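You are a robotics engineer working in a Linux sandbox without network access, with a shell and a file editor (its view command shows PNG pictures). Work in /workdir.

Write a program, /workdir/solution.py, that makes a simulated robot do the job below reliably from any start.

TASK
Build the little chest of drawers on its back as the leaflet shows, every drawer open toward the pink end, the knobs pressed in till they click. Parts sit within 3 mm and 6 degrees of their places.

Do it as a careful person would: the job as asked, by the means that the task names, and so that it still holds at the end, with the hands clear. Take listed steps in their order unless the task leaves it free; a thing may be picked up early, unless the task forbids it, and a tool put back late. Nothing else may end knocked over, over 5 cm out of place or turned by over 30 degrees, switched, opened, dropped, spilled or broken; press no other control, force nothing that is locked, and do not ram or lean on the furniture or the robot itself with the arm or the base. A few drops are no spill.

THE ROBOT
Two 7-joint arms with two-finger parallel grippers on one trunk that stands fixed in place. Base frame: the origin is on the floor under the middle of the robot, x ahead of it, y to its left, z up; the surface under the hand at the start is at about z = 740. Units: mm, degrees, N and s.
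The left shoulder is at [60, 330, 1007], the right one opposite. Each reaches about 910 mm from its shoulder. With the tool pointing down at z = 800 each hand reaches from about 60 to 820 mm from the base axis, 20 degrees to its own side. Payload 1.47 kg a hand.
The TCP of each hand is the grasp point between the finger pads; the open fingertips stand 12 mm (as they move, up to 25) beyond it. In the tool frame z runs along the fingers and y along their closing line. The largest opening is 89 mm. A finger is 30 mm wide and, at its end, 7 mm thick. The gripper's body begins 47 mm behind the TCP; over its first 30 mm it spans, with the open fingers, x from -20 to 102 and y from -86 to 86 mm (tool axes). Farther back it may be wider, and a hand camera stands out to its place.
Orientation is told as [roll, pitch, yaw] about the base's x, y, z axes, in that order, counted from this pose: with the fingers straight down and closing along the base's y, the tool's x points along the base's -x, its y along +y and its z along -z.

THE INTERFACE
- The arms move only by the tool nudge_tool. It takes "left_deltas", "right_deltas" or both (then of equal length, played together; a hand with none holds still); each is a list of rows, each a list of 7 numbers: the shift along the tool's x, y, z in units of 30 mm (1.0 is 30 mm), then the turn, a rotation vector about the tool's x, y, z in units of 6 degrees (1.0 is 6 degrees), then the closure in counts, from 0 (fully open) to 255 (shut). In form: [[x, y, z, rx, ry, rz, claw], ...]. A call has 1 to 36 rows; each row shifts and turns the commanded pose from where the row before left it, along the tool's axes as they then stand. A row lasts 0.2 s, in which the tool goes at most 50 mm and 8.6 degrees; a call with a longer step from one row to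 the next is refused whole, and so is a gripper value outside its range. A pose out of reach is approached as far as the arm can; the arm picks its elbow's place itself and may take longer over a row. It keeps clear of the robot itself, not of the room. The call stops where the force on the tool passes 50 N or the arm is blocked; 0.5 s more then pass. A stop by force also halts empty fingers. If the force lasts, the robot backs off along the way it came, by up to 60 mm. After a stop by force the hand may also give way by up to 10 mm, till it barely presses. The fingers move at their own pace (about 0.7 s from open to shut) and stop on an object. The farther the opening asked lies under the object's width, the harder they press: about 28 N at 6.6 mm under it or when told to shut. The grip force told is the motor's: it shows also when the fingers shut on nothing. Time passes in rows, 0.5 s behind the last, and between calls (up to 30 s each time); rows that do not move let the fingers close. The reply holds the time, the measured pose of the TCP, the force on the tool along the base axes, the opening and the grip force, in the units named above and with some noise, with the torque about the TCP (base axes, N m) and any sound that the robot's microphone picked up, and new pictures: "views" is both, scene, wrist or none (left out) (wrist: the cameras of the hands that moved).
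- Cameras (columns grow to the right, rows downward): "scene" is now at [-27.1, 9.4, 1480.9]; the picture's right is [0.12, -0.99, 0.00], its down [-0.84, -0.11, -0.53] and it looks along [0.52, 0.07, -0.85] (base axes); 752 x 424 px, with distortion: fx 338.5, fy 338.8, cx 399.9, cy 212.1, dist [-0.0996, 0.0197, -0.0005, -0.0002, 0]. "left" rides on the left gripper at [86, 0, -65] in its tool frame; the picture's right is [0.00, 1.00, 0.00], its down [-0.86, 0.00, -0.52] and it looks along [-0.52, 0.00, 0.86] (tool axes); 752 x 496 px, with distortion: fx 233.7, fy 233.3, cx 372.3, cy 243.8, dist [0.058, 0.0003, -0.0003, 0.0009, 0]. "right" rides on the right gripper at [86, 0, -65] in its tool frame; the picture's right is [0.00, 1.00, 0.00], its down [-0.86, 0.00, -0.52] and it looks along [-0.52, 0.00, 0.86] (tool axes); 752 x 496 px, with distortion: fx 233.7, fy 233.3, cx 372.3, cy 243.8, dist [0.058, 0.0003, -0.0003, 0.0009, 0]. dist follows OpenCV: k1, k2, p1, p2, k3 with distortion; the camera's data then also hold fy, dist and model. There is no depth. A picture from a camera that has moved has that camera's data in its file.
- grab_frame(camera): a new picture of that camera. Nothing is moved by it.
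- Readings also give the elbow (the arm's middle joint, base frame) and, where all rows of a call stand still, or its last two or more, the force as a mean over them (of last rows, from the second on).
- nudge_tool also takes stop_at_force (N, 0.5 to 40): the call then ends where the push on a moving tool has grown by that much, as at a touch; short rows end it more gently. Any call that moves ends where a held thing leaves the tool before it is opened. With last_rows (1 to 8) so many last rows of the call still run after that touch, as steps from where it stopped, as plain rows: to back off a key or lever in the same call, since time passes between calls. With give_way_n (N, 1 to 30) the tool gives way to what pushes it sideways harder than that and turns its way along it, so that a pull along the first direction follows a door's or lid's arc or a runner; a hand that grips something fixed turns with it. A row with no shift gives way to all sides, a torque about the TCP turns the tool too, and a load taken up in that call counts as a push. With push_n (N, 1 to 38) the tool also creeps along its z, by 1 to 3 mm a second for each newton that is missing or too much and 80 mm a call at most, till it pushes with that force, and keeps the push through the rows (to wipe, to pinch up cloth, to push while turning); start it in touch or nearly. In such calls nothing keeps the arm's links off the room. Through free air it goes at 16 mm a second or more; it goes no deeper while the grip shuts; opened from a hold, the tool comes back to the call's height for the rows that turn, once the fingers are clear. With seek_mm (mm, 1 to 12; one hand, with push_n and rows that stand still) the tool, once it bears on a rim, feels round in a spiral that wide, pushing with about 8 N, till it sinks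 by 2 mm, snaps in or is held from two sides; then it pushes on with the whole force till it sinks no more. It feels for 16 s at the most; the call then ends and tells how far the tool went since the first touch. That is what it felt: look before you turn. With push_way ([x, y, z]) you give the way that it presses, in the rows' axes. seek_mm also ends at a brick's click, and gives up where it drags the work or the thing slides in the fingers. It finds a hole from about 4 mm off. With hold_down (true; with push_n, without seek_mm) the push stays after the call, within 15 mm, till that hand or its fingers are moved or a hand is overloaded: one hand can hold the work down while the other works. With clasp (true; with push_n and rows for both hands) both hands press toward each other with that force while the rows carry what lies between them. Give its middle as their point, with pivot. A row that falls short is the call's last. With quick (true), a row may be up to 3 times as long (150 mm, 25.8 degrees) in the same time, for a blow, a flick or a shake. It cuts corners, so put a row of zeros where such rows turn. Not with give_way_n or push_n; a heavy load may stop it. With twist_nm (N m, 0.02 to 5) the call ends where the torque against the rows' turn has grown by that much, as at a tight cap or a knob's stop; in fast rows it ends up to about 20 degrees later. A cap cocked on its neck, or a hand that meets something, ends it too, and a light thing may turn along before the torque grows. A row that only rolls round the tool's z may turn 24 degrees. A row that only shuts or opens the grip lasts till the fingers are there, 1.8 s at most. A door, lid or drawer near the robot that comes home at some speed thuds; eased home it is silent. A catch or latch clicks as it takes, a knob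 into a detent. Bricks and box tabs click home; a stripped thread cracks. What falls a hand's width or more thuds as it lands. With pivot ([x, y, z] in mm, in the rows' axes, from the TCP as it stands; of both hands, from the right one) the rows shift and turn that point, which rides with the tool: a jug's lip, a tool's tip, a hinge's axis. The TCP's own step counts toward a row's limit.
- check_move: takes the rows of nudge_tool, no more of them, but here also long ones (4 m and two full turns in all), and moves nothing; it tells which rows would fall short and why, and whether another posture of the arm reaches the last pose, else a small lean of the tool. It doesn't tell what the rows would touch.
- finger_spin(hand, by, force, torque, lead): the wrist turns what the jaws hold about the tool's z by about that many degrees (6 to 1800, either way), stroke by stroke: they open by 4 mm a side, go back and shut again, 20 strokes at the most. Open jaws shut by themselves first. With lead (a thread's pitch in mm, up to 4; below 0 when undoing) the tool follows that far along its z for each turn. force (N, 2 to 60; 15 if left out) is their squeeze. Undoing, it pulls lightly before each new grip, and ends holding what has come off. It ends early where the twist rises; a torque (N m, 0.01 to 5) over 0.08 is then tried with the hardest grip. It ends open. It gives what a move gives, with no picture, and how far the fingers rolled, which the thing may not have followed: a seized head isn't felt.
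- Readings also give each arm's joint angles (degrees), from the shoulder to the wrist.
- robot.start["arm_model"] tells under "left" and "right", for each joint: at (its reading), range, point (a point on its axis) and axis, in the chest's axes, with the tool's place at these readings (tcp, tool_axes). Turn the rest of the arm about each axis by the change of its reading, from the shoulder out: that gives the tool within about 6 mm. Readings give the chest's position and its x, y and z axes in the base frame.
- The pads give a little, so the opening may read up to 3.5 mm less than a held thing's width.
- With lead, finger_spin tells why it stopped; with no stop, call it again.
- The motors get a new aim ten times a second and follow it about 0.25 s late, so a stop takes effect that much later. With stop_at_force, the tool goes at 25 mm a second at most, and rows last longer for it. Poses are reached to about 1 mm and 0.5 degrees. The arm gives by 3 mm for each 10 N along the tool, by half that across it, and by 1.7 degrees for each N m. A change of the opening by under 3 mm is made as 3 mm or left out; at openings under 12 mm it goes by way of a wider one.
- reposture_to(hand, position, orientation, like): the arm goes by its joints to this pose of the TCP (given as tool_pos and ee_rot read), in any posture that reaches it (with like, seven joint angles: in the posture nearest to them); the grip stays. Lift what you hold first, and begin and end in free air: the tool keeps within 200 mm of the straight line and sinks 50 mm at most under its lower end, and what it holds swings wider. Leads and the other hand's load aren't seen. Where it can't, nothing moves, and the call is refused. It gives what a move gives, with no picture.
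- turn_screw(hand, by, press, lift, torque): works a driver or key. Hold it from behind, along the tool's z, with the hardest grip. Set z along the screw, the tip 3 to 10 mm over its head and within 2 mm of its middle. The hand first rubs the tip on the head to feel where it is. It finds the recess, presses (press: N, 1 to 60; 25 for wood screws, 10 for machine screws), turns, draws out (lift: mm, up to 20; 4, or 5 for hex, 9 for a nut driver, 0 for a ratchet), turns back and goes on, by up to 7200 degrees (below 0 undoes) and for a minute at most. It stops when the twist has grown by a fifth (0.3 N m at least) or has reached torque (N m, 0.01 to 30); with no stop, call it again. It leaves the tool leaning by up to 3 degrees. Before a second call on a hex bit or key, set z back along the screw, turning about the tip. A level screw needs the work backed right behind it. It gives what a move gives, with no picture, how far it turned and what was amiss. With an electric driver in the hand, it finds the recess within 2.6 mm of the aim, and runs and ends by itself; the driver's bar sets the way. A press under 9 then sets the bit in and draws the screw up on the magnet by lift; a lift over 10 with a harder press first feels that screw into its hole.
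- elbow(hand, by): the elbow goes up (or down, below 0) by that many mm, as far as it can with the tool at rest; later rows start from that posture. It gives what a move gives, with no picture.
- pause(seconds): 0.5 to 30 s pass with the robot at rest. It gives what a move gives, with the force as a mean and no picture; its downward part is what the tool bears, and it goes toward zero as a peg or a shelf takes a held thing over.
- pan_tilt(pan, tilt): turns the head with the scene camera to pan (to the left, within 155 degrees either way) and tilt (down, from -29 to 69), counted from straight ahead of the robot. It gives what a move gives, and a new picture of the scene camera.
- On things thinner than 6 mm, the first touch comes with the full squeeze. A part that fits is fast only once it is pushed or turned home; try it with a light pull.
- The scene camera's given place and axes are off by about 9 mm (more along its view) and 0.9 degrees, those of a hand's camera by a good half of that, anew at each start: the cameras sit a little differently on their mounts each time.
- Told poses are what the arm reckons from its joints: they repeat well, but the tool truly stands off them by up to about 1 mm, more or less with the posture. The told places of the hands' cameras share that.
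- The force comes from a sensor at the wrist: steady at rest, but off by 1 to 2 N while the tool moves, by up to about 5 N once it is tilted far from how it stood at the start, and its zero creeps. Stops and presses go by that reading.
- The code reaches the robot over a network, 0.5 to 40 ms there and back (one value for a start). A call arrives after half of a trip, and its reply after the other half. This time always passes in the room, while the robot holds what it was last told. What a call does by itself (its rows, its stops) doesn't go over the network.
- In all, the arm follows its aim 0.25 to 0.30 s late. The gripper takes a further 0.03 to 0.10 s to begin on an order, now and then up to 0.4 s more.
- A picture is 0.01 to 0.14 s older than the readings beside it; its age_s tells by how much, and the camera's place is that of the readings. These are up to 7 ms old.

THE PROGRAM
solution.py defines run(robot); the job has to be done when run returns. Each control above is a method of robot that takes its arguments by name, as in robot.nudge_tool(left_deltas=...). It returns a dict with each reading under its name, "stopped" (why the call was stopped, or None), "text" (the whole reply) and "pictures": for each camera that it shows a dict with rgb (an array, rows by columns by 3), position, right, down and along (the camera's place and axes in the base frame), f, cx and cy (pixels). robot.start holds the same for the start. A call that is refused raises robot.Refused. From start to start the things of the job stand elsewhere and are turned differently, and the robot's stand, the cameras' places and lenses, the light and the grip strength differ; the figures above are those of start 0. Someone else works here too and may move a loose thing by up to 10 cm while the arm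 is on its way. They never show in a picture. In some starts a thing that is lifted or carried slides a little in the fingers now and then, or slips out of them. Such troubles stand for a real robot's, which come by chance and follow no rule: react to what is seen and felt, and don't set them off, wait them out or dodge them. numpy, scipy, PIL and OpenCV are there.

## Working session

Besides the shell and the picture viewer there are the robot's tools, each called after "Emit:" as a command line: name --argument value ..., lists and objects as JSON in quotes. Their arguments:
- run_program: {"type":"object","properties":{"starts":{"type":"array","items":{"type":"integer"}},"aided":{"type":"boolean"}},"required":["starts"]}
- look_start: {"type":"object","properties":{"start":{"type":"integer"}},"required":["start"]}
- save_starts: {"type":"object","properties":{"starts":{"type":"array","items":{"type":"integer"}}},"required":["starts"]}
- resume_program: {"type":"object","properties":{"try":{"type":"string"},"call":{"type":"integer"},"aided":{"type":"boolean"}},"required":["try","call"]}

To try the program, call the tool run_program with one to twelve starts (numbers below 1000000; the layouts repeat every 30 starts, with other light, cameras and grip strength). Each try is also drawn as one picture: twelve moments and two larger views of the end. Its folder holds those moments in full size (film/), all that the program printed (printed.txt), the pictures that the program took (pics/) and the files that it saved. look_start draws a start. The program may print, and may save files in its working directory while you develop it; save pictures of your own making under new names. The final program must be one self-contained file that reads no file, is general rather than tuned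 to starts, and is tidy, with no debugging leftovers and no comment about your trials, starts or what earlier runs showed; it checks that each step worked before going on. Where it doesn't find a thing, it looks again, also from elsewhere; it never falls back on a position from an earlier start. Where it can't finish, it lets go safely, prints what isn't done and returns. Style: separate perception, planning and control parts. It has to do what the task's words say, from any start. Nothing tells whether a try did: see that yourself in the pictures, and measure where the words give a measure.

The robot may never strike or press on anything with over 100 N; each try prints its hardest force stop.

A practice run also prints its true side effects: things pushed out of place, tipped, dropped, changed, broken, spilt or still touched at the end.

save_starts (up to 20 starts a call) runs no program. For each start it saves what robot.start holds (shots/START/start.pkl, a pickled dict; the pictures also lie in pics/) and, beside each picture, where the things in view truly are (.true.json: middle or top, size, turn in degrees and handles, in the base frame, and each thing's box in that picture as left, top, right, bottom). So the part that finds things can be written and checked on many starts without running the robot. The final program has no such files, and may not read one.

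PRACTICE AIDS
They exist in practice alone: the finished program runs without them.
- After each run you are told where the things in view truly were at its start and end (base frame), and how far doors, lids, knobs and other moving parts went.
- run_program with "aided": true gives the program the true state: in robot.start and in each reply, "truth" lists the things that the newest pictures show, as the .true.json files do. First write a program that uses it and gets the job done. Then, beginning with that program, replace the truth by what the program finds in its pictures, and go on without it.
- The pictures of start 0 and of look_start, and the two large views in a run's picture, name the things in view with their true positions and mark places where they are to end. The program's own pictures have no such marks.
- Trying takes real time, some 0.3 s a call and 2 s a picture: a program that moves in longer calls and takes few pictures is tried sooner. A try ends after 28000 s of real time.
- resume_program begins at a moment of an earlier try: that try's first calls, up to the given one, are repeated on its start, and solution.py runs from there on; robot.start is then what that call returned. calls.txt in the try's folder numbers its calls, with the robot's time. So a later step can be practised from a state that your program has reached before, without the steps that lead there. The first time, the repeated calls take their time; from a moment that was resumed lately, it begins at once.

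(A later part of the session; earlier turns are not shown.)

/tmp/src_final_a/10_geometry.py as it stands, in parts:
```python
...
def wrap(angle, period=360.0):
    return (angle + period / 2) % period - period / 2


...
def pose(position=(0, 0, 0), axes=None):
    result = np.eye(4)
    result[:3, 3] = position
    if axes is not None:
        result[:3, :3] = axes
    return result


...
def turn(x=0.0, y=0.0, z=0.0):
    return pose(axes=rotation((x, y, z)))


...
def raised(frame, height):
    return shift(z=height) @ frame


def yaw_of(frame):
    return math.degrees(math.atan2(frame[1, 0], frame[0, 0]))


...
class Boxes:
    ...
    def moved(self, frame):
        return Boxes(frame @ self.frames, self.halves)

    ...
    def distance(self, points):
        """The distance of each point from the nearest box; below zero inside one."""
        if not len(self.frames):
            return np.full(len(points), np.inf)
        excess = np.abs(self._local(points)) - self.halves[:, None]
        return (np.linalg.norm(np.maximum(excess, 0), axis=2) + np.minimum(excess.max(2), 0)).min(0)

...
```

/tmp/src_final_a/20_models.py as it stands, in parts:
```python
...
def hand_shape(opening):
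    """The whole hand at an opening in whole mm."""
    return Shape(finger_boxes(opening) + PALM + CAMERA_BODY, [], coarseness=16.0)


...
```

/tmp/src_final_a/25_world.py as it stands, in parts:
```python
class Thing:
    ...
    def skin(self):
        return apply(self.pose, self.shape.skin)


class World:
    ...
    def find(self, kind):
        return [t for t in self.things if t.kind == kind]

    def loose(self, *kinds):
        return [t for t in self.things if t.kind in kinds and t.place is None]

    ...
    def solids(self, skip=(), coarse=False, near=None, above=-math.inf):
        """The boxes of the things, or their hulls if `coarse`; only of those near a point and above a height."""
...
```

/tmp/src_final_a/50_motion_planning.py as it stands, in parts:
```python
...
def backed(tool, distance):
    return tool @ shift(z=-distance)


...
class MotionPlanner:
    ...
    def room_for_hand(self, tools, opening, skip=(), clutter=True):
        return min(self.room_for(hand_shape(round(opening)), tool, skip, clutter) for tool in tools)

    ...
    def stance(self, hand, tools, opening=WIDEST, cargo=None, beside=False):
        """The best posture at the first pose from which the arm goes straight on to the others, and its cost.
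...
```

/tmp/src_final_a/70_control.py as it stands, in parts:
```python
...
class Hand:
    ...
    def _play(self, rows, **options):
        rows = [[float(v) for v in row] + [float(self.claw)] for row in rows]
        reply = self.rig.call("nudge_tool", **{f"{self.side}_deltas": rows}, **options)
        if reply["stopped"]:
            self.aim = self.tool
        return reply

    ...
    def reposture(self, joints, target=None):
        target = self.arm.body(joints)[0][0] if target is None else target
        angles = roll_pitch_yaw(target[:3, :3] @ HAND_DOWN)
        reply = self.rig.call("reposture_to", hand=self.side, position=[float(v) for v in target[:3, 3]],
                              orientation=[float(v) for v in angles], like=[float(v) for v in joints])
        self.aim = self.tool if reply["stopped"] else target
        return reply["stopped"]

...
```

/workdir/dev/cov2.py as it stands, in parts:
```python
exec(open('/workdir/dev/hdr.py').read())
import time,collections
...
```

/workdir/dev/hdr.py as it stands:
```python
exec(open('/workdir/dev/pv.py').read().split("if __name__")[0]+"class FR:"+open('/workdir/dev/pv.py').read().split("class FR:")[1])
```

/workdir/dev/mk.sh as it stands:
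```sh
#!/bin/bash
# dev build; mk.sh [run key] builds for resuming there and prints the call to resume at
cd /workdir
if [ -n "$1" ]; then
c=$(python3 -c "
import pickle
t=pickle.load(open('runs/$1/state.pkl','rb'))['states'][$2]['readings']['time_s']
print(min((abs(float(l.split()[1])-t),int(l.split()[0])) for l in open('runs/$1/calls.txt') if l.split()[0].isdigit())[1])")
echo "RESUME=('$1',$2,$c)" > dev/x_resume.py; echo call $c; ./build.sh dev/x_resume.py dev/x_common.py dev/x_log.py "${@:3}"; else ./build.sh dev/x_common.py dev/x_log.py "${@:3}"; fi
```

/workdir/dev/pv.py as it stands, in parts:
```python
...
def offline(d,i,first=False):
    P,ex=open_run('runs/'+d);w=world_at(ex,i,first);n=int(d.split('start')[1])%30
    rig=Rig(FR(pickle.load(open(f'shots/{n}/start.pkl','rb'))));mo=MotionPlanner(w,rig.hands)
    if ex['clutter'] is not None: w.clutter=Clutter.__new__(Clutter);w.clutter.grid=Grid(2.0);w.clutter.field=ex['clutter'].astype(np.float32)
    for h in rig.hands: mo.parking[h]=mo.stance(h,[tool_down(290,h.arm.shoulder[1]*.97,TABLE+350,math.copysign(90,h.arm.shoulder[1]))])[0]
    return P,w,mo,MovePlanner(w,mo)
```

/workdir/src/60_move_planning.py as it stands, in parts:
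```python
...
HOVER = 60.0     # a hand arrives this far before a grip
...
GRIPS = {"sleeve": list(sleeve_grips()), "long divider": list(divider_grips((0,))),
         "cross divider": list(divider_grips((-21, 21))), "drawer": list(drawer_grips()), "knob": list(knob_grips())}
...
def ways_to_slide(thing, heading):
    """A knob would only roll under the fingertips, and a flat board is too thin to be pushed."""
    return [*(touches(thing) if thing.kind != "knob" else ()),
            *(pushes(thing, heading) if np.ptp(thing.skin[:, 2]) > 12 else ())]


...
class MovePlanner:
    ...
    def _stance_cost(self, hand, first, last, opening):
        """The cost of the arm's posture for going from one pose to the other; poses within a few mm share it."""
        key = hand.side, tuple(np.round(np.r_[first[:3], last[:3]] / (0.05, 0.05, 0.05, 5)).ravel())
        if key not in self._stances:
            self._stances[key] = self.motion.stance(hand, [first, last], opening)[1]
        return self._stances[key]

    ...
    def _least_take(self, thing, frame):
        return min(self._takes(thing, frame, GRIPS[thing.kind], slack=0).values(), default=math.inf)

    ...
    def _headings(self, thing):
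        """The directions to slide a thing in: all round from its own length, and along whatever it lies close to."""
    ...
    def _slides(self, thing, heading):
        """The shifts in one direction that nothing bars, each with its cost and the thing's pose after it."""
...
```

View /workdir/v/a.png

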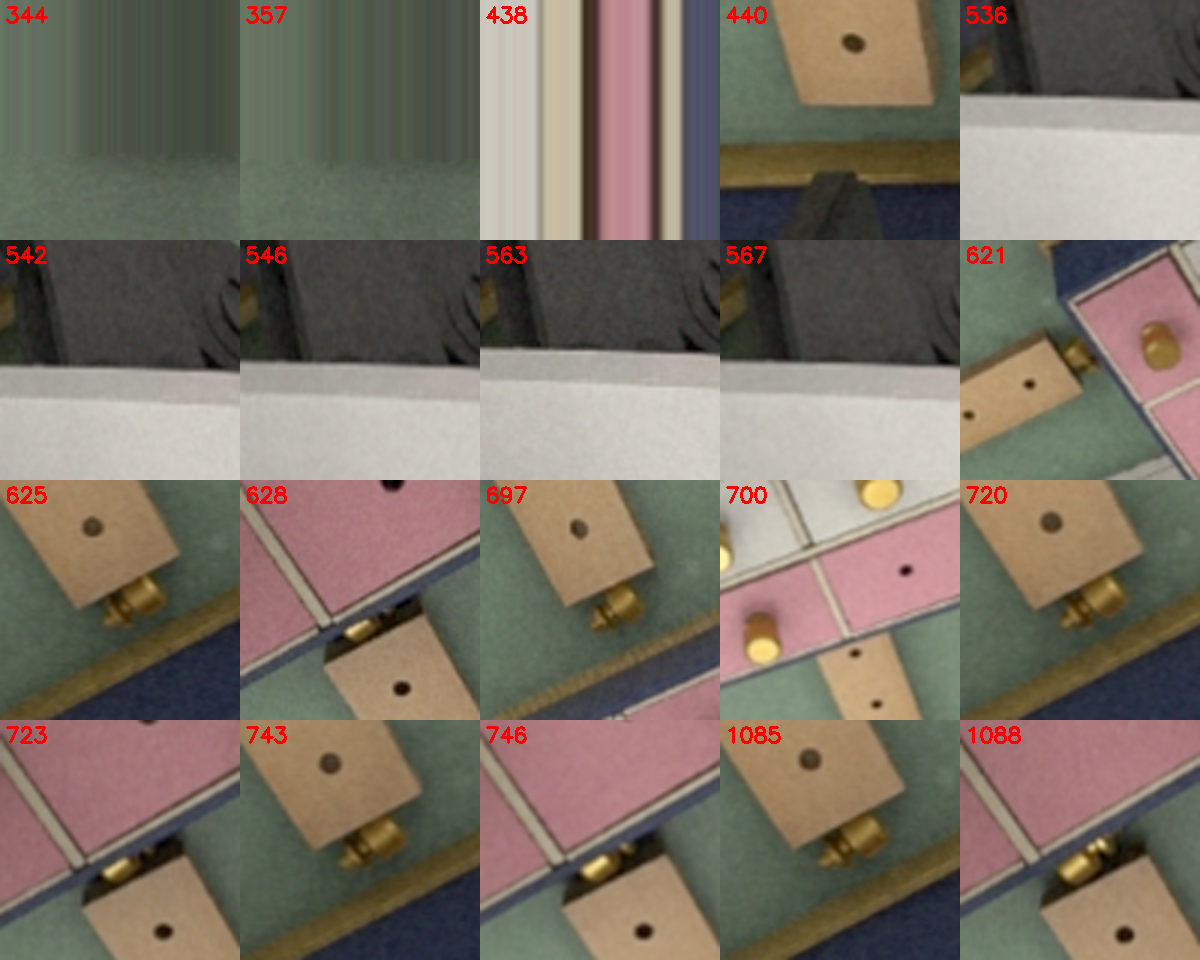

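```bash
cd /workdir && cp solution.py dev/solution_final_b.py; sed -n 640,700p runs/070_start179/calls.txt | tr '\n' ';' | sed 's/reposture_to/R/g; s/nudge_tool/n/g'; sed -n 75,185p src/70_control.py; dev/mk.sh
```

```text
640 1134.0 s R;641 1136.3 s R;642 1138.7 s R;643 1139.4 s n;644 1142.0 s R;645 1144.4 s R;646 1145.2 s n;647 1176.6 s R;648 1177.9 s n;649 1179.2 s n;650 1182.4 s n;651 1183.8 s n;652 1185.2 s n;653 1187.1 s R;654 1188.5 s n;655 1189.2 s n;656 1191.1 s R;657 1192.9 s R;658 1193.6 s n;659 1196.4 s R;660 1199.1 s R;661 1199.8 s n;662 1205.9 s R;663 1208.2 s R;664 1210.7 s R;665 1211.5 s n;666 1214.1 s R;667 1216.5 s R;668 1217.3 s n;669 1248.6 s R;670 1250.0 s n;671 1251.3 s n;672 1254.5 s n;673 1256.0 s n;674 1257.3 s n;675 1259.4 s R;676 1260.7 s n;677 1261.5 s n;678 1263.4 s R;679 1265.2 s R;680 1265.9 s n;681 1268.7 s R;682 1271.4 s R;683 1272.1 s n;684 1278.9 s R;685 1281.2 s R;686 1283.6 s R;687 1284.3 s n;688 1286.9 s R;689 1289.4 s R;690 1290.1 s n;691 1322.5 s R;692 1324.9 s R;693 1326.2 s n;694 1327.6 s n;695 1330.7 s n;696 1331.8 s n;697 1333.1 s n;698 1335.3 s R;699 1337.4 s R;700 1338.7 s n;        self.claw = 0.0
        self.load = self.grip = None

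    def _reading(self, name):
        return np.array(self.rig.readings[f"{self.side}_{name}"], float)

    @property
    def tool(self):
        axes = Rotation.from_euler("xyz", self._reading("ee_rot"), degrees=True).as_matrix()
        return pose(self._reading("tool_pos"), axes @ HAND_DOWN)

    @property
    def joints(self):
        return self._reading("joint angles")

    @property
    def opening(self):
        return float(self._reading("opening"))

    @property
    def force(self):
        return self._reading("force")

    @property
    def cargo(self):
        return None if self.load is None else (self.load, self.grip)

    def height_over(self, frame):
        return self.tool[2, 3] - frame[2, 3]

    def _play(self, rows, **options):
        rows = [[float(v) for v in row] + [float(self.claw)] for row in rows]
        reply = self.rig.call("nudge_tool", **{f"{self.side}_deltas": rows}, **options)
        if reply["stopped"]:
            self.aim = self.tool
        return reply

    def move(self, *targets, step=25.0, rest=0, **options):
        """Goes straight from pose to pose. Gives the reason if it was stopped on the way."""
        rows, frames = [], [self.aim]
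        for target in targets:
            start = frames[-1]
            way, swing = target[:3, 3] - start[:3, 3], rotation_vector(inverse(start) @ target)
            count = max(1, math.ceil(np.linalg.norm(way) / step), math.ceil(np.linalg.norm(swing) / 6))
            for k in range(1, count + 1):
                rows.append([*(way @ frames[-1][:3, :3] / count / 30), *(swing / count / 6)])
                frames.append(pose(start[:3, 3] + way * k / count, start[:3, :3] @ rotation(swing * k / count)))
        rows += [[0] * 6] * rest
        for first in range(0, len(rows), 36):
            stopped = self._play(rows[first:first + 36], **options)["stopped"]
            if stopped:
                self.aim = self._aim_after_stop(stopped, frames)
                return stopped
        self.aim = frames[-1]
        return None

    def go(self, target, **options):
        """A move through free air."""
        stopped = self.move(target, **options)
        if stopped:
            raise Failed(f"the {self.side} hand was stopped: {stopped}")

    def corrected(self, target):
        """The aim that turns the tool as the target is turned, given how it now stands off its aim."""
        return rigid(pose(target[:3, 3], (target @ inverse(self.tool) @ self.aim)[:3, :3]))

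    def hold(self, thing, grip):
        self.load, self.grip, thing.pose = thing, rigid(grip), self.tool @ rigid(grip)

    def _aim_after_stop(self, reason, frames):
        tool = self.tool
        if "row's line" not in reason:
            return tool
        options = []
        for start, end in zip(frames, frames[1:]):
            way = end[:3, 3] - start[:3, 3]
            share = np.clip((tool[:3, 3] - start[:3, 3]) @ way / max(way @ way, 1e-9), 0, 1)
            options.append(pose(start[:3, 3] + share * way, end[:3, :3]))
        return min(options, key=lambda frame: gap(frame, tool)[0])

    def press(self, force, rows=3, along=np.zeros(3), **options):
        """Creeps down until it pushes with that force, and keeps the push while it slides along."""
        count, down = math.ceil(np.linalg.norm(along) / 2), [float(v) for v in -self.aim[2, :3]]
        steps = [[0] * 6] * rows + [[*(along @ self.aim[:3, :3] / count / 30), 0, 0, 0] for _ in range(count)]
        for first in range(0, len(steps), 36):
            if self._play(steps[first:first + 36], push_n=force, push_way=down, **options)["stopped"]:
                break
        self.aim = self.tool if options or count else raised(self.aim, self.height_over(self.aim))

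    def set_opening(self, opening):
        self.claw = float(np.clip(255 * (1 - opening / WIDEST), 0, 255))
        self._play([[0] * 6])

    def reposture(self, joints, target=None):
        target = self.arm.body(joints)[0][0] if target is None else target
        angles = roll_pitch_yaw(target[:3, :3] @ HAND_DOWN)
        reply = self.rig.call("reposture_to", hand=self.side, position=[float(v) for v in target[:3, 3]],
                              orientation=[float(v) for v in angles], like=[float(v) for v in joints])
        self.aim = self.tool if reply["stopped"] else target
        return reply["stopped"]

    def picture(self, data):
        own = (finger_boxes(self.opening) + PALM).grown(1.0).moved(self.tool)
        return Picture(data, self.camera, self.tool, own + self.rig.screens(but=self))

    def look(self):
        """A picture of the hand's camera, taken with the arm at rest."""
        pictures = self._play([[0] * 6], views="wrist")["pictures"]
        if self.side not in pictures:
            pictures = self.rig.call("grab_frame", camera=self.side)["pictures"]
        return self.picture(pictures[self.side])
3181 solution.py
```

Emit:
run_program --starts '[179]' --aided true

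```text
start 179: the program ran to its end; ended at 1318 s after 654 calls; force stops 0; side effects: none; picture: runs/071_start179/film.png
truly, at the start (base frame, mm): gold chest back middle [692.0, 191.0, 748.0], turned 2.0 degrees; blue chest sleeve middle [488.0, 244.0, 770.0], turned -161.0 degrees; two-slot divider middle [639.0, 400.0, 776.0], turned -90.0 degrees; one-slot divider middle [676.0, 400.0, 776.0], turned -90.0 degrees; one-slot divider middle [712.0, 400.0, 776.0], turned -90.0 degrees; pink little drawer middle [455.0, 76.0, 770.0], turned 94.0 degrees; pink little drawer middle [535.0, 46.0, 770.0], turned -98.0 degrees; white little drawer middle [425.0, -20.0, 770.0], turned 34.0 degrees; white little drawer middle [566.0, -34.0, 770.0], turned 14.0 degrees; teal little drawer middle [470.0, -165.0, 770.0], turned 30.0 degrees; teal little drawer middle [557.0, -158.0, 770.0], turned -78.0 degrees; drawer knob middle [630.0, -12.0, 747.0], turned 120.0 degrees; drawer knob middle [596.0, 217.0, 747.0], turned 86.0 degrees; drawer knob middle [634.0, 28.0, 747.0], turned -156.0 degrees; drawer knob middle [716.0, -205.0, 747.0], turned -169.0 degrees; drawer knob middle [606.0, -84.0, 747.0], turned 2.0 degrees
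truly, at the end (base frame, mm): gold chest back middle [699.0, 193.0, 748.0], turned 2.0 degrees; blue chest sleeve middle [699.0, 192.0, 773.0], turned -178.0 degrees; two-slot divider middle [699.0, 192.0, 773.0], turned 92.0 degrees; one-slot divider middle [698.0, 213.0, 773.0], turned 2.0 degrees; one-slot divider middle [700.0, 171.0, 773.0], turned 2.0 degrees; pink little drawer middle [672.0, 148.0, 773.0], turned 2.0 degrees; pink little drawer middle [731.0, 150.0, 773.0], turned 2.0 degrees; white little drawer middle [670.0, 191.0, 773.0], turned 2.0 degrees; white little drawer middle [729.0, 193.0, 773.0], turned 2.0 degrees; teal little drawer middle [727.0, 236.0, 773.0], turned 3.0 degrees; teal little drawer middle [669.0, 234.0, 773.0], turned 2.0 degrees; drawer knob middle [731.0, 150.0, 808.0], turned -99.0 degrees; drawer knob middle [670.0, 191.0, 808.0], turned -103.0 degrees; drawer knob middle [670.0, 84.0, 747.0], turned -172.0 degrees; drawer knob middle [729.0, 193.0, 808.0], turned -175.0 degrees; black ring box middle [530.0, -325.0, 753.0], turned -95.0 degrees
truly, parts that move: brown postal box right front ear turns from 90 (shut) to 0 (open) degrees: 0 at the start, 0 to 0 on the way, 0 at the end
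Setback: the left arm was stopped on its way: stopped (left hand): the held thing left the tool; the commanded pose is now the measured one
Setback: the left arm was stopped on its way: stopped (left hand): the held thing left the tool; the commanded pose is now the measured one
Setback: the right hand can't get there
Setback: the right hand can't get there
Setback: the right hand can't get there
Setback: the right hand can't get there
Setback: the right hand can't get there
Setback: the right hand can't get there
Setback: the right hand can't get there
Setback: the right hand can't get there
Setback: the right hand can't get there
Setback: the right hand can't get there
Setback: the right hand can't get there
Setback: the right hand can't get there
Setback: the right hand can't get there
Setback: the right hand can't get there
Setback: the right hand can't get there
Not built in: knob.
```

```bash
cd /workdir; md5sum solution.py; grep -E "PLAN|FAILED|anyhow" runs/071_start179/dev.txt | grep -E "knob|FAILED" | cut -c1-150 | head -40; grep STATE runs/071_start179/dev.txt | tail -22 | awk '{print $1}' | uniq | tr '\n' ' '
```

```text
22c3e39f2095c60eb63f0a7cad6a0e38  solution.py
 349  589s cpu  85 p85  PLAN build in knob [605.88 -83.5  747.  ] left g0 c0.2 place [29.5 43. ] 105
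 372  641s cpu  94 p89  PLAN build in knob [629.4  -11.96 747.  ] right g0 c0.0 place [ 29.5 -43. ] -105
 397  688s cpu 102 p93  PLAN build in knob [597.06  44.98 747.  ] right g0 c0.0 place [29.5  0. ] 180
 419  730s cpu 106 p97  PLAN build in knob [634.18  27.76 747.  ] left g0 c0.0 place [-29.5   0. ] -105
 444  772s cpu 114 p101 PLAN set down knob [596.08 217.3  747.  ] left g38 c12.2 spot [ 435. -115.  747.]
 466  808s cpu 118 p105 PLAN build in knob [ 432.5 -107.4  747. ] left g0 c0.0 place [-29.5 -43. ] -120
 478  828s cpu 118 p107 FAILED the left arm was stopped on its way: stopped (left hand): the held thing left the tool; the commanded pose is now the m
 490  846s cpu 123 p110 anyhow knob True [527.3   10.06 747.  ] up[1. 0. 0.] terr [-0.7   0.06 -0.  ] 90.0 P[108, 109, 110] near[621. 112. 851.] [0.43
 497  863s cpu 126 p112 anyhow knob True [527.9   10.06 747.  ] up[1. 0. 0.] terr [-0.1   0.06 -0.  ] 90.0 P[111, 112, 108, 109] near[527.  10. 747.] 
 497  863s cpu 129 p112 PLAN build in knob [527.9   10.06 747.  ] right g0 c0.0 place [-29.5  43. ] 180
 520  907s cpu 133 p116 PLAN set down knob [ 714.98 -204.72  747.  ] right g2 c7.2 spot [ 435. -115.  747.]
 541  937s cpu 135 p120 PLAN build in knob [ 432.9 -107.9  747. ] left g0 c0.0 place [-29.5 -43. ] -120
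 555  961s cpu 135 p122 FAILED the left arm was stopped on its way: stopped (left hand): the held thing left the tool; the commanded pose is now the m
 564  974s cpu 140 p125 anyhow knob True [670.13  84.73 747.  ] up[ 1.  0. -0.] terr [0.13 0.73 0.  ] 88.0 P[123, 124, 125] near[544.  44. 880.] [0.68
 569  987s cpu 145 p127 anyhow knob True [670.06  84.18 747.  ] up[1. 0. 0.] terr [0.06 0.18 0.  ] 88.0 P[126, 127, 123, 124] near[670.  85. 747.] [0.
 569  987s cpu 194 p127 PLAN drag knob [670.06  84.18 747.  ] right g- c24.8 spot [556.11   8.35 747.  ]
 589 1059s cpu 200 p130 anyhow knob True [669.72  84.84 747.  ] up[1. 0. 0.] terr [-0.28  0.84  0.  ] 88.0 P[128, 129, 130] near[557.   2. 747.] [0.68
 596 1077s cpu 205 p132 anyhow knob True [670.02  84.4  747.  ] up[1. 0. 0.] terr [0.02 0.4  0.  ] 88.0 P[131, 132, 128, 129] near[670.  85. 747.] [0.
 596 1077s cpu 249 p132 PLAN drag knob [670.02  84.4  747.  ] right g- c22.5 spot [547.99   2.7  747.  ]
 616 1144s cpu 254 p135 anyhow knob True [669.62  83.42 747.  ] up[1. 0. 0.] terr [-0.38 -0.58  0.  ] 88.0 P[133, 134, 135] near[549.  -4. 747.] [0.72
 622 1162s cpu 258 p137 anyhow knob True [669.72  83.86 747.  ] up[1. 0. 0.] terr [-0.28 -0.14  0.  ] 88.0 P[136, 137, 133, 134] near[670.  83. 747.] 
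 622 1162s cpu 295 p137 PLAN drag knob [669.72  83.86 747.  ] right g- c19.8 spot [563.87  13.91 747.  ]
 643 1233s cpu 299 p140 anyhow knob True [669.74  84.51 747.  ] up[1. 0. 0.] terr [-0.26  0.51  0.  ] 88.0 P[138, 139, 140] near[565.   7. 747.] [0.68
 650 1251s cpu 304 p142 anyhow knob True [670.02  84.4  747.  ] up[1. 0. 0.] terr [0.02 0.4  0.  ] 88.0 P[141, 142, 138, 139] near[670.  85. 747.] [0.
 650 1251s cpu 340 p142 PLAN drag knob [670.02  84.4  747.  ] right g- c20.9 spot [564.17  14.45 747.  ]
 650 1251s cpu 340 p142 FAILED the right hand can't get there
 652 1283s cpu 375 p142 PLAN drag knob [670.02  84.4  747.  ] right g- c20.9 spot [564.17  14.45 747.  ]
 652 1283s cpu 375 p142 FAILED the right hand can't get there
 652 1283s cpu 412 p142 PLAN drag knob [670.02  84.4  747.  ] right g- c20.9 spot [564.17  14.45 747.  ]
 652 1283s cpu 412 p142 FAILED the right hand can't get there
 652 1283s cpu 445 p142 PLAN drag knob [670.02  84.4  747.  ] right g- c20.9 spot [564.17  14.45 747.  ]
 652 1283s cpu 445 p142 FAILED the right hand can't get there
 652 1283s cpu 482 p142 PLAN drag knob [670.02  84.4  747.  ] right g- c20.9 spot [564.17  14.45 747.  ]
 652 1283s cpu 482 p142 FAILED the right hand can't get there
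 652 1283s cpu 520 p142 PLAN drag knob [670.02  84.4  747.  ] right g- c20.9 spot [564.17  14.45 747.  ]
 652 1283s cpu 520 p142 FAILED the right hand can't get there
 652 1283s cpu 557 p142 PLAN drag knob [670.02  84.4  747.  ] right g- c20.9 spot [564.17  14.45 747.  ]
 652 1283s cpu 557 p142 FAILED the right hand can't get there
 652 1283s cpu 592 p142 PLAN drag knob [670.02  84.4  747.  ] right g- c20.9 spot [564.17  14.45 747.  ]
 652 1283s cpu 592 p142 FAILED the right hand can't get there
556 569 578 596 605 622 631 650 652 
```

```bash
cd /workdir && awk '$1>=569 && $1<=632' runs/071_start179/dev.txt | grep -E "guard|at |STOP|shut" | cut -c1-160;  awk '$1>=466 && $1<=479' runs/071_start179/dev.txt | cut -c1-160; awk '$1>=541 && $1<=556' runs/071_start179/dev.txt | cut -c1-160; python3 dev/pv.py 071_start179 126,127,131,136 1 noov
```

```text
 573 1026s cpu 195 p127   at right [688. 100. 831.] q[  28.   58.    1.   58.   28.   50. -116.]
 574 1028s cpu 195 p127   shut 0.0 g22.7
 576 1031s cpu 195 p127   guard 3 stop err[ 3.55  0.64 46.72  1.74 -0.59  0.34] F[-1.  -2.7  2.5]
 577 1038s cpu 195 p127   guard 6 free err[ 4.81  2.23 19.22  1.53 -0.66  0.37] F[-0.2 -0.9  0.4]
 600 1117s cpu 249 p132   at right [689.  95. 829.] q[  -4.   70.   52.   68.    1.   38. -127.]
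 603 1122s cpu 249 p132   guard 3 stop err[ 0.73 -0.81  3.1   0.06 -0.02  0.22] F[-0.5 -0.4  0.9]
 604 1124s cpu 249 p132   guard 6 stop err[116.88  85.26   1.     0.41  -0.1    0.32] F[-0.4  0.9  1.6]
 626 1203s cpu 295 p137   at right [691.  96. 831.] q[   5.   81.   62.   40.  -21.   64. -107.]
 627 1204s cpu 295 p137   shut 0.0 g22.6
 629 1209s cpu 295 p137   guard 3 stop err[-0.31  0.53  3.01  0.1  -0.14  0.12] F[-0.4 -0.4  0.9]
 630 1210s cpu 295 p137   guard 6 stop err[99.76 75.54  1.2   0.23 -0.12  0.16] F[-0.9  1.9  1. ]
 466  808s cpu 115 p105 follow knob True m0.76 d3.9/2.0 terr [-0.5  0.6  0. ] 92.0 
 466  808s cpu 115 p105 STATE 466
 466  808s cpu 118 p105 PLAN build in knob [ 432.5 -107.4  747. ] left g0 c0.0 place [-29.5 -43. ] -120
 467  813s cpu 118 p105   at left [ 451. -124.  827.] q[48. 39.  2. 84. -0. 64.  6.]
 469  815s cpu 118 p106 follow knob True m0.82 d0.7/4.0 terr [-0.8  1.2  0. ] 88.0 
 471  818s cpu 118 p107 follow knob True m0.70 d1.0/4.0 terr [0.4 0.9 0. ] 84.0 
 473  820s cpu 118 p107   guard 4 free err[ 0.32  0.38 -0.44  0.08  0.06  0.1 ] F[-0.5  0.2 -0.1]
 474  821s cpu 118 p107   shut 13.9 g18.8
 478  828s cpu 118 p107 HEARD ['thud']
 478  828s cpu 118 p107 STOP reposture_to stopped (left hand): the held thing left the tool; the commanded pose is now the measured one
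 478  828s cpu 118 p107 FAILED the left arm was stopped on its way: stopped (left hand): the held thing left the tool; the commanded pose is now the measured on
 541  937s cpu 133 p120 follow knob True m0.85 d2.2/0.0 terr [-0.1  0.1  0. ] 90.0 
 541  937s cpu 133 p120 STATE 541
 541  937s cpu 135 p120 PLAN build in knob [ 432.9 -107.9  747. ] left g0 c0.0 place [-29.5 -43. ] -120
 545  947s cpu 135 p120   at left [ 433. -133.  827.] q[ 51.  37.   2.  88.  -6.  61. -34.]
 547  949s cpu 135 p121 follow knob True m0.88 d0.8/0.0 terr [0.5 0.7 0. ] 90.0 
 549  951s cpu 135 p122 follow knob True m0.83 d0.6/4.0 terr [0.8 0.1 0. ] 94.0 
 551  954s cpu 135 p122   guard 4 free err[-0.07  0.16 -0.64 -0.1   0.01  0.1 ] F[-0.7  0.4 -0.2]
 552  956s cpu 135 p122   shut 13.9 g18.4
 555  961s cpu 135 p122 HEARD ['thud']
 555  961s cpu 135 p122 STOP reposture_to stopped (left hand): the held thing left the tool; the commanded pose is now the measured one
 555  961s cpu 135 p122 FAILED the left arm was stopped on its way: stopped (left hand): the held thing left the tool; the commanded pose is now the measured on
 556  962s cpu 135 p122 STATE 556
```

View /workdir/v/a.png

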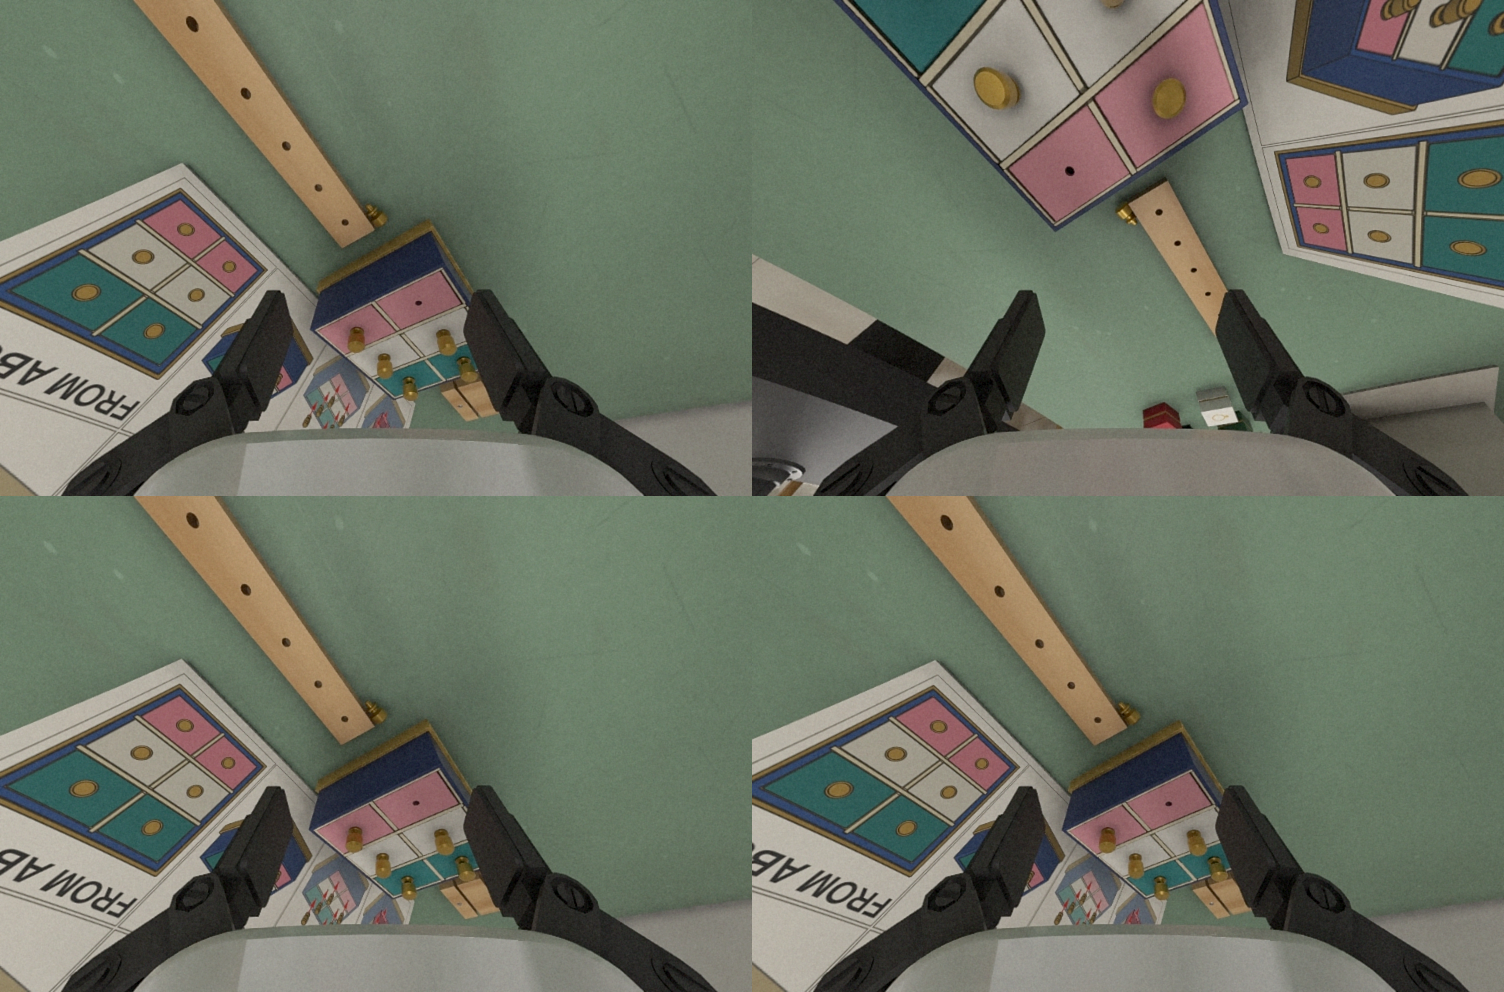

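```bash
cd /workdir && python3 dev/pv.py 071_start179 126,127 4 290,140,470,290; cat > /tmp/q5.py <<'E'
exec(open('/workdir/dev/hdr.py').read())
P,w,mo,pl=offline('071_start179',142)
k=w.loose('knob')[0];k.lost=False;s=w.find('strip')[0]
print(s.lost,s.pose[:3,3],yaw_of(s.pose),k.pose,s.shape.hull.moved(s.pose).distance(k.skin).min())
for i,g in enumerate(GRIPS['knob']):
    tool=k.pose@g.tool
    if tool[2,2]>-.5: continue
    r=mo.room_for_hand([tool,backed(tool,25)],g.opening,[k]);r2=mo.room_for_hand([tool,backed(tool,25)],g.opening,[k],False)
    if r2>-2.5: print(i,g.width,g.opening,round(r,1),round(r2,1),[pl._stance_cost(h,backed(tool,HOVER),tool,g.opening) for h in mo.hands])
for h in pl._headings(k):
    S=list(pl._slides(k,h));out=[]
    if not S: continue
    for i,g in enumerate(ways_to_slide(k,h)):
        tool=k.pose@g.tool
        r=mo.room_for_hand([raised(tool,1)],0,[k])
        if r>-4: out.append('%d:r%.0f/%s'%(i,r,'%.1f'%min(pl._stance_cost(hd,raised(tool,HOVER),pose(40*turn(z=h)[:3,0])@tool,0) for hd in mo.hands)))
    print('%4.0f'%wrap(h,360),len(S),'take',['%.0f'%pl._least_take(k,s[2]) for s in S[0::4]],' '.join(out))
E
python3 /tmp/q5.py
```

```text
False [694.48 -15.62 740.  ] 89.87484122221846 [[  0.     0.99  -0.1  669.34]
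 [ -0.     0.1    0.99  90.87]
 [  1.     0.     0.   747.  ]
 [  0.     0.     0.     1.  ]] -0.06445064395937905
3 14 22 -1.1 -1.1 [np.float64(0.000807065348192609), inf]
5 14 22 -1.7 -1.7 [inf, np.float64(0.00030494880512597336)]
7 14 22 -1.4 -1.4 [inf, np.float64(0.0007826108344601799)]
10 14 22 -1.1 -1.1 [np.float64(0.0008070653481926129), inf]
12 14 22 -1.6 -1.6 [inf, np.float64(0.0016129465081784556)]
14 15.5 26 -2.2 -2.2 [np.float64(0.21366420027292832), inf]
15 15.5 26 -0.9 -0.9 [np.float64(0.45137986818517806), inf]
17 15.5 26 -0.8 -0.8 [inf, inf]
19 15.5 26 -1.5 -1.5 [inf, inf]
20 15.5 26 -2.3 -2.3 [np.float64(0.0021544186796049252), inf]
22 15.5 26 -0.9 -0.9 [np.float64(0.011342173008910335), inf]
24 15.5 26 -0.8 -0.8 [inf, inf]
31 15.5 26 -1.3 -1.3 [np.float64(0.0006618782851064759), np.float64(0.0006363798299203561)]
39 22 30 0.4 0.4 [np.float64(0.9002534561627921), inf]
41 22 30 -2.4 -2.4 [inf, inf]
46 22 30 0.4 0.4 [np.float64(0.10666622226259366), inf]
48 22 30 -2.3 -2.3 [inf, inf]
49 22 30 -1.2 -1.2 [np.float64(0.009758232777169173), np.float64(0.00010513737483886453)]
50 23 31 -1.3 -1.3 [np.float64(2.6809518370776946), inf]
51 23 31 0.4 0.4 [inf, inf]
54 23 31 -2.3 -2.3 [np.float64(0.40126549398845646), np.float64(0.0004387054394740858)]
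56 23 31 -2.3 -2.3 [np.float64(1.0770786993677592e-05), inf]
58 23 31 0.4 0.4 [inf, inf]
60 23 31 -1.2 -1.2 [inf, inf]
73 23 31 -1.2 -1.2 [np.float64(0.0004592528917804374), np.float64(0.11257728641752912)]
 126 2 take ['inf'] 1:r-4/0.0 2:r-4/0.0 4:r-3/0.0 5:r-4/0.0 6:r-4/inf 7:r-3/inf 8:r-3/0.0 31:r-4/0.0 32:r-4/0.0 33:r-3/inf 36:r-4/inf 37:r-4/inf 38:r-3/0.0 39:r-3/inf
 156 18 take ['9', '5', '3', '0', '0'] 1:r-4/0.0 2:r-4/0.0 4:r-3/0.0 6:r-4/0.0 7:r-4/0.0 8:r-3/0.0 31:r-4/0.0 32:r-4/0.0 36:r-4/inf 37:r-4/inf 38:r-3/0.0 39:r-3/inf
-174 18 take ['7', '1', '0', '0', '0'] 0:r-4/0.0 1:r-3/inf 2:r-3/inf 4:r-3/0.0 6:r-4/0.0 7:r-4/0.0 8:r-3/0.2 30:r-4/0.0 31:r-4/0.0 32:r-4/0.0 36:r-4/inf 37:r-4/inf 38:r-3/0.0
-144 18 take ['10', '0', '0', '0', '0'] 0:r-3/0.2 1:r-2/inf 2:r-3/inf 4:r-1/inf 7:r-4/0.0 8:r-3/inf 11:r-1/0.0 12:r-2/0.0 13:r-2/0.0 14:r0/0.4 15:r-4/0.0 18:r-2/0.0 20:r-3/0.0 21:r-1/0.2 22:r-1/0.2 23:r-2/0.0 24:r0/0.7 25:r-4/0.0 26:r-3/0.0 28:r-2/0.0 30:r-3/0.0 31:r-3/0.0 32:r-3/0.0 34:r-3/0.0 38:r-3/0.0
-114 17 take ['9', '1', '0', '0', '0'] 2:r-2/inf 10:r-2/0.0 11:r-3/inf 12:r-3/inf 13:r-4/0.0 14:r-1/inf 15:r-2/0.0 16:r-1/0.0 17:r-0/0.0 18:r-4/inf 19:r-4/0.0 20:r-3/0.3 21:r-3/0.9 22:r-3/0.8 23:r-3/0.0 24:r-3/inf 25:r-3/0.0 26:r-3/0.0 27:r-1/0.0 28:r-3/inf 29:r-3/0.0 31:r-3/0.0 32:r-3/0.0 34:r-3/0.0 38:r-3/0.0
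 180 18 take ['8', '1', '1', '0', '0'] 0:r-4/0.0 1:r-3/0.2 2:r-3/0.1 4:r-3/0.0 6:r-4/0.0 7:r-4/0.0 8:r-3/0.0 30:r-4/0.0 31:r-4/0.0 32:r-4/0.0 36:r-4/inf 37:r-4/inf 38:r-3/0.0
```

View /workdir/v/a.png

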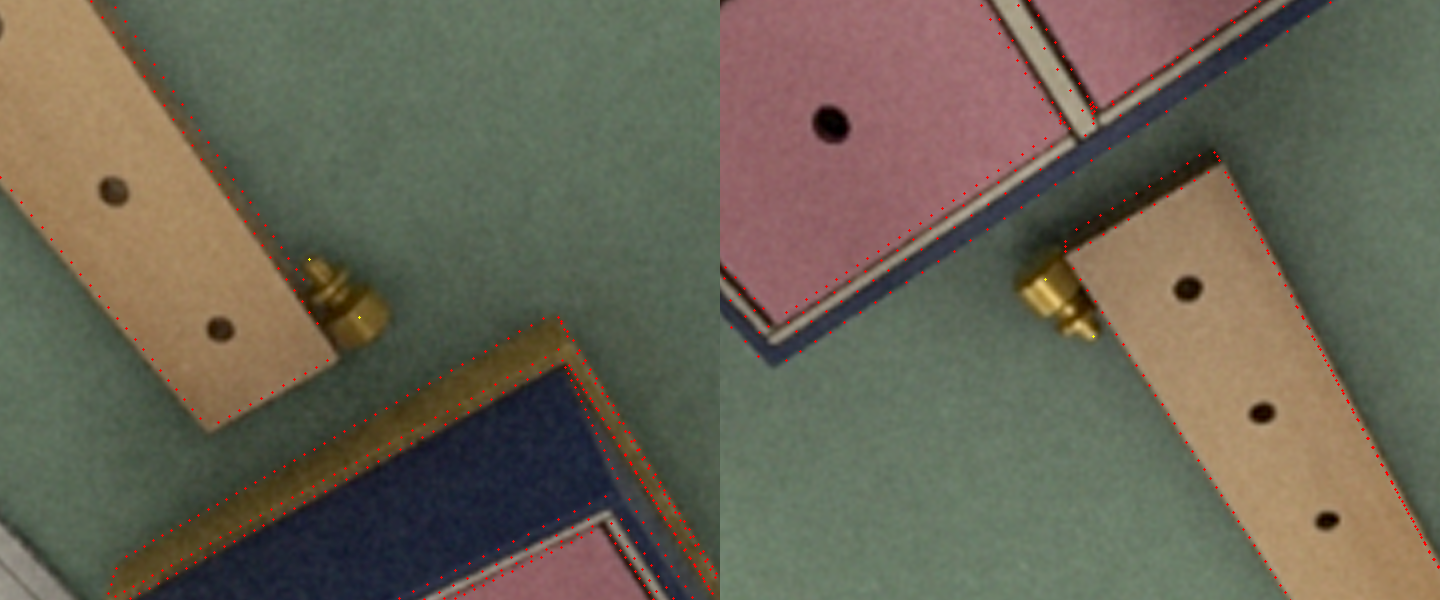

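```bash
cd /workdir && sed -n 44,151p src/10_geometry.py; sed -n 20,62p src/20_models.py; cat > /tmp/q6.py <<'E'
exec(open('/workdir/dev/hdr.py').read())
import time
P,w,mo,pl=offline('071_start179',142)
k=w.loose('knob')[0];k.lost=False
H=hand_shape(0);print(len(H.skin),(H.skin[:,2]>-40).sum(),len(k.skin))
tool=k.pose@GRIPS['knob'][3].tool
def T(n,f,r=10):
    t=time.time()
    for _ in range(r): f()
    print(n,'%.1f ms'%((time.time()-t)/r*1000))
T('room',lambda:mo.room_for_hand([tool],0,[k]))
T('stance',lambda:mo.stance(mo.hands[0],[raised(tool,60),tool],0))
T('least',lambda:pl._least_take(k,k.pose),2)
S=w.solids([k],coarse=True,near=k.middle);print(len(S.frames))
X=np.random.rand(1000,100,3)*100+k.middle
T('dist1e5',lambda:w.distance(X,S),2)
T('slides',lambda:list(pl._slides(k,180)),2)
E
python3 /tmp/q6.py
```

```text
def flat_pose(x, y, z, yaw):
    return pose((x, y, z), rotation((0, 0, yaw)))


def twist(values):
    """The pose of three shifts and a rotation vector."""
    return pose(values[:3], rotation(values[3:]))


def twists(rows):
    frames = np.tile(np.eye(4), (len(rows), 1, 1))
    frames[:, :3, 3], frames[:, :3, :3] = rows[:, :3], Rotation.from_rotvec(rows[:, 3:], degrees=True).as_matrix()
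    return frames


def inverse(frame):
    return pose(-frame[:3, :3].T @ frame[:3, 3], frame[:3, :3].T)


def rigid(frame):
    """The pose with its axes at right angles again, as rounding errors grow in chains of products."""
    left, _, right = np.linalg.svd(frame[:3, :3])
    return pose(frame[:3, 3], left @ right)


def apply(frame, points):
    return np.asarray(points, float) @ frame[:3, :3].T + frame[:3, 3]


def apply_each(frames, points):
    """The points under each of many poses, indexed [pose, point]."""
    return points @ frames[:, :3, :3].transpose(0, 2, 1) + frames[:, None, :3, 3]


def raised(frame, height):
    return shift(z=height) @ frame


def yaw_of(frame):
    return math.degrees(math.atan2(frame[1, 0], frame[0, 0]))


def roll_pitch_yaw(axes):
    """The turns about the base's x, y and z that make up a rotation, also where the pitch is a quarter turn."""
    yaw, pitch = yaw_of(axes), math.degrees(math.atan2(-axes[2, 0], math.hypot(*axes[:2, 0])))
    return rotation_vector(rotation((0, -pitch, 0)) @ rotation((0, 0, -yaw)) @ axes)[0], pitch, yaw


def gap(a, b):
    """Distance and angle between two poses."""
    return np.linalg.norm(a[:3, 3] - b[:3, 3]), np.linalg.norm(rotation_vector(a[:3, :3].T @ b[:3, :3]))


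class Boxes:
    """A set of boxes, each with a pose and half sizes."""

    def __init__(self, frames=(), halves=()):
        self.frames = np.array(frames, float).reshape(-1, 4, 4)
        self.halves = np.array(halves, float).reshape(-1, 3)

    @staticmethod
    def spanning(*spans):
        """Upright boxes, each given as (x0, x1, y0, y1, z0, z1)."""
        limits = np.array(spans, float).reshape(-1, 3, 2)
        return Boxes([pose(c) for c in limits.mean(2)], np.abs(limits[:, :, 1] - limits[:, :, 0]) / 2)

    def __add__(self, other):
        return Boxes(np.concatenate([self.frames, other.frames]), np.concatenate([self.halves, other.halves]))

    def moved(self, frame):
        return Boxes(frame @ self.frames, self.halves)

    def grown(self, margin):
        return Boxes(self.frames, np.maximum(self.halves + margin, 0.01))

    def corners(self):
        signs = np.array(list(itertools.product((-1, 1), repeat=3)))
        return np.array([apply(frame, signs * half) for frame, half in zip(self.frames, self.halves)])

    def _local(self, points):
        return (points[None] - self.frames[:, None, :3, 3]) @ self.frames[:, :3, :3]

    def distance(self, points):
        """The distance of each point from the nearest box; below zero inside one."""
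        if not len(self.frames):
            return np.full(len(points), np.inf)
        excess = np.abs(self._local(points)) - self.halves[:, None]
        return (np.linalg.norm(np.maximum(excess, 0), axis=2) + np.minimum(excess.max(2), 0)).min(0)

    def reach(self, eye, points):
        """After what share of the way from the eye to each point the line meets a box; infinite if it meets none."""
        if not len(self.frames):
            return np.full(len(points), np.inf)
        start = self._local(eye[None])
        way = self._local(points) - start
        way[np.abs(way) < 1e-9] = 1e-9
        a, b = (-self.halves[:, None] - start) / way, (self.halves[:, None] - start) / way
        enter, leave = np.minimum(a, b).max(2), np.maximum(a, b).min(2)
        return np.where((enter < leave) & (enter > 0), enter, np.inf).min(0)

    def surface(self, spacing):
        """Points on the faces of the boxes."""
        points = []
        for frame, half in zip(self.frames, self.halves):
            ticks = [np.linspace(-h, h, int(math.ceil(2 * h / spacing)) + 1) for h in half]
            grid = np.stack(np.meshgrid(*ticks, indexing="ij"), -1).reshape(-1, 3)
            points.append(apply(frame, grid[(np.abs(grid) > half - 1e-6).any(1)]))
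        return np.concatenate(points)
KIT = [("back", None, 1), ("sleeve", None, 1), ("drawer", "pink", 2), ("drawer", "teal", 2), ("drawer", "white", 2),
       ("long divider", None, 1), ("cross divider", None, 2), ("knob", None, 6), ("rack", None, 1), ("strip", None, 1)]
# The kinds of part in the leaflet's order, and how high over its seat each is when it first meets the chest
ENTRY = {"sleeve": 13.0, "long divider": DEPTH, "cross divider": DEPTH, "drawer": DEPTH, "knob": KNOB_TIP - KNOB_COLLAR}


def loop(a, b, z):
    corners = [(a, b, z), (-a, b, z), (-a, -b, z), (a, -b, z)]
    return list(zip(corners, corners[1:] + corners[:1]))


def posts(a, b, z0, z1):
    return [((i * a, j * b, z0), (i * a, j * b, z1)) for i in (1, -1) for j in (1, -1)]


def wire_box(a, b, z0, z1):
    return loop(a, b, z0) + loop(a, b, z1) + posts(a, b, z0, z1)


def walls(a, b, inner_a, inner_b, z0, z1):
    return Boxes.spanning((inner_a, a, -b, b, z0, z1), (-a, -inner_a, -b, b, z0, z1),
                          (-a, a, inner_b, b, z0, z1), (-a, a, -b, -inner_b, z0, z1))


class Shape:
    """A part's solid as boxes, its straight edges as points with directions, and convex pieces for its silhouette.

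    `skin` holds points on its surface, and `core` points within its pieces."""

    def __init__(self, boxes, lines, spacing=3.0, coarseness=12.0, pieces=None):
        self.boxes = boxes
        self.skin = boxes.surface(coarseness)
        self.hull = Boxes.spanning(np.c_[self.skin.min(0), self.skin.max(0)].ravel())
        self.middle, self.half = self.hull.frames[0, :3, 3], self.hull.halves[0]
        self.pieces = self.hull.corners() if pieces is None else pieces
        shares = 0.5 + 0.45 * np.cos(np.outer(np.arange(1, 41), (0.8192, 0.671, 0.5497)) % 1 * math.pi)
        self.core = np.array([low + share * (high - low) for share, low, high in zip(
            shares, itertools.cycle(self.pieces.min(1)), itertools.cycle(self.pieces.max(1)))])
        self.points, self.tangents = np.zeros((0, 3)), np.zeros((0, 3))
        for start, end in np.array(lines, float).reshape(-1, 2, 3):
            length, way = np.linalg.norm(end - start), unit(end - start)
            count = max(1, int((length - 3) / spacing))
            steps = 1.5 + (np.arange(count) + 0.5) / count * (length - 3)
742 172 52
room 7.8 ms
stance 36.0 ms
least 1384.6 ms
17
dist1e5 223.7 ms
slides 68.6 ms
```

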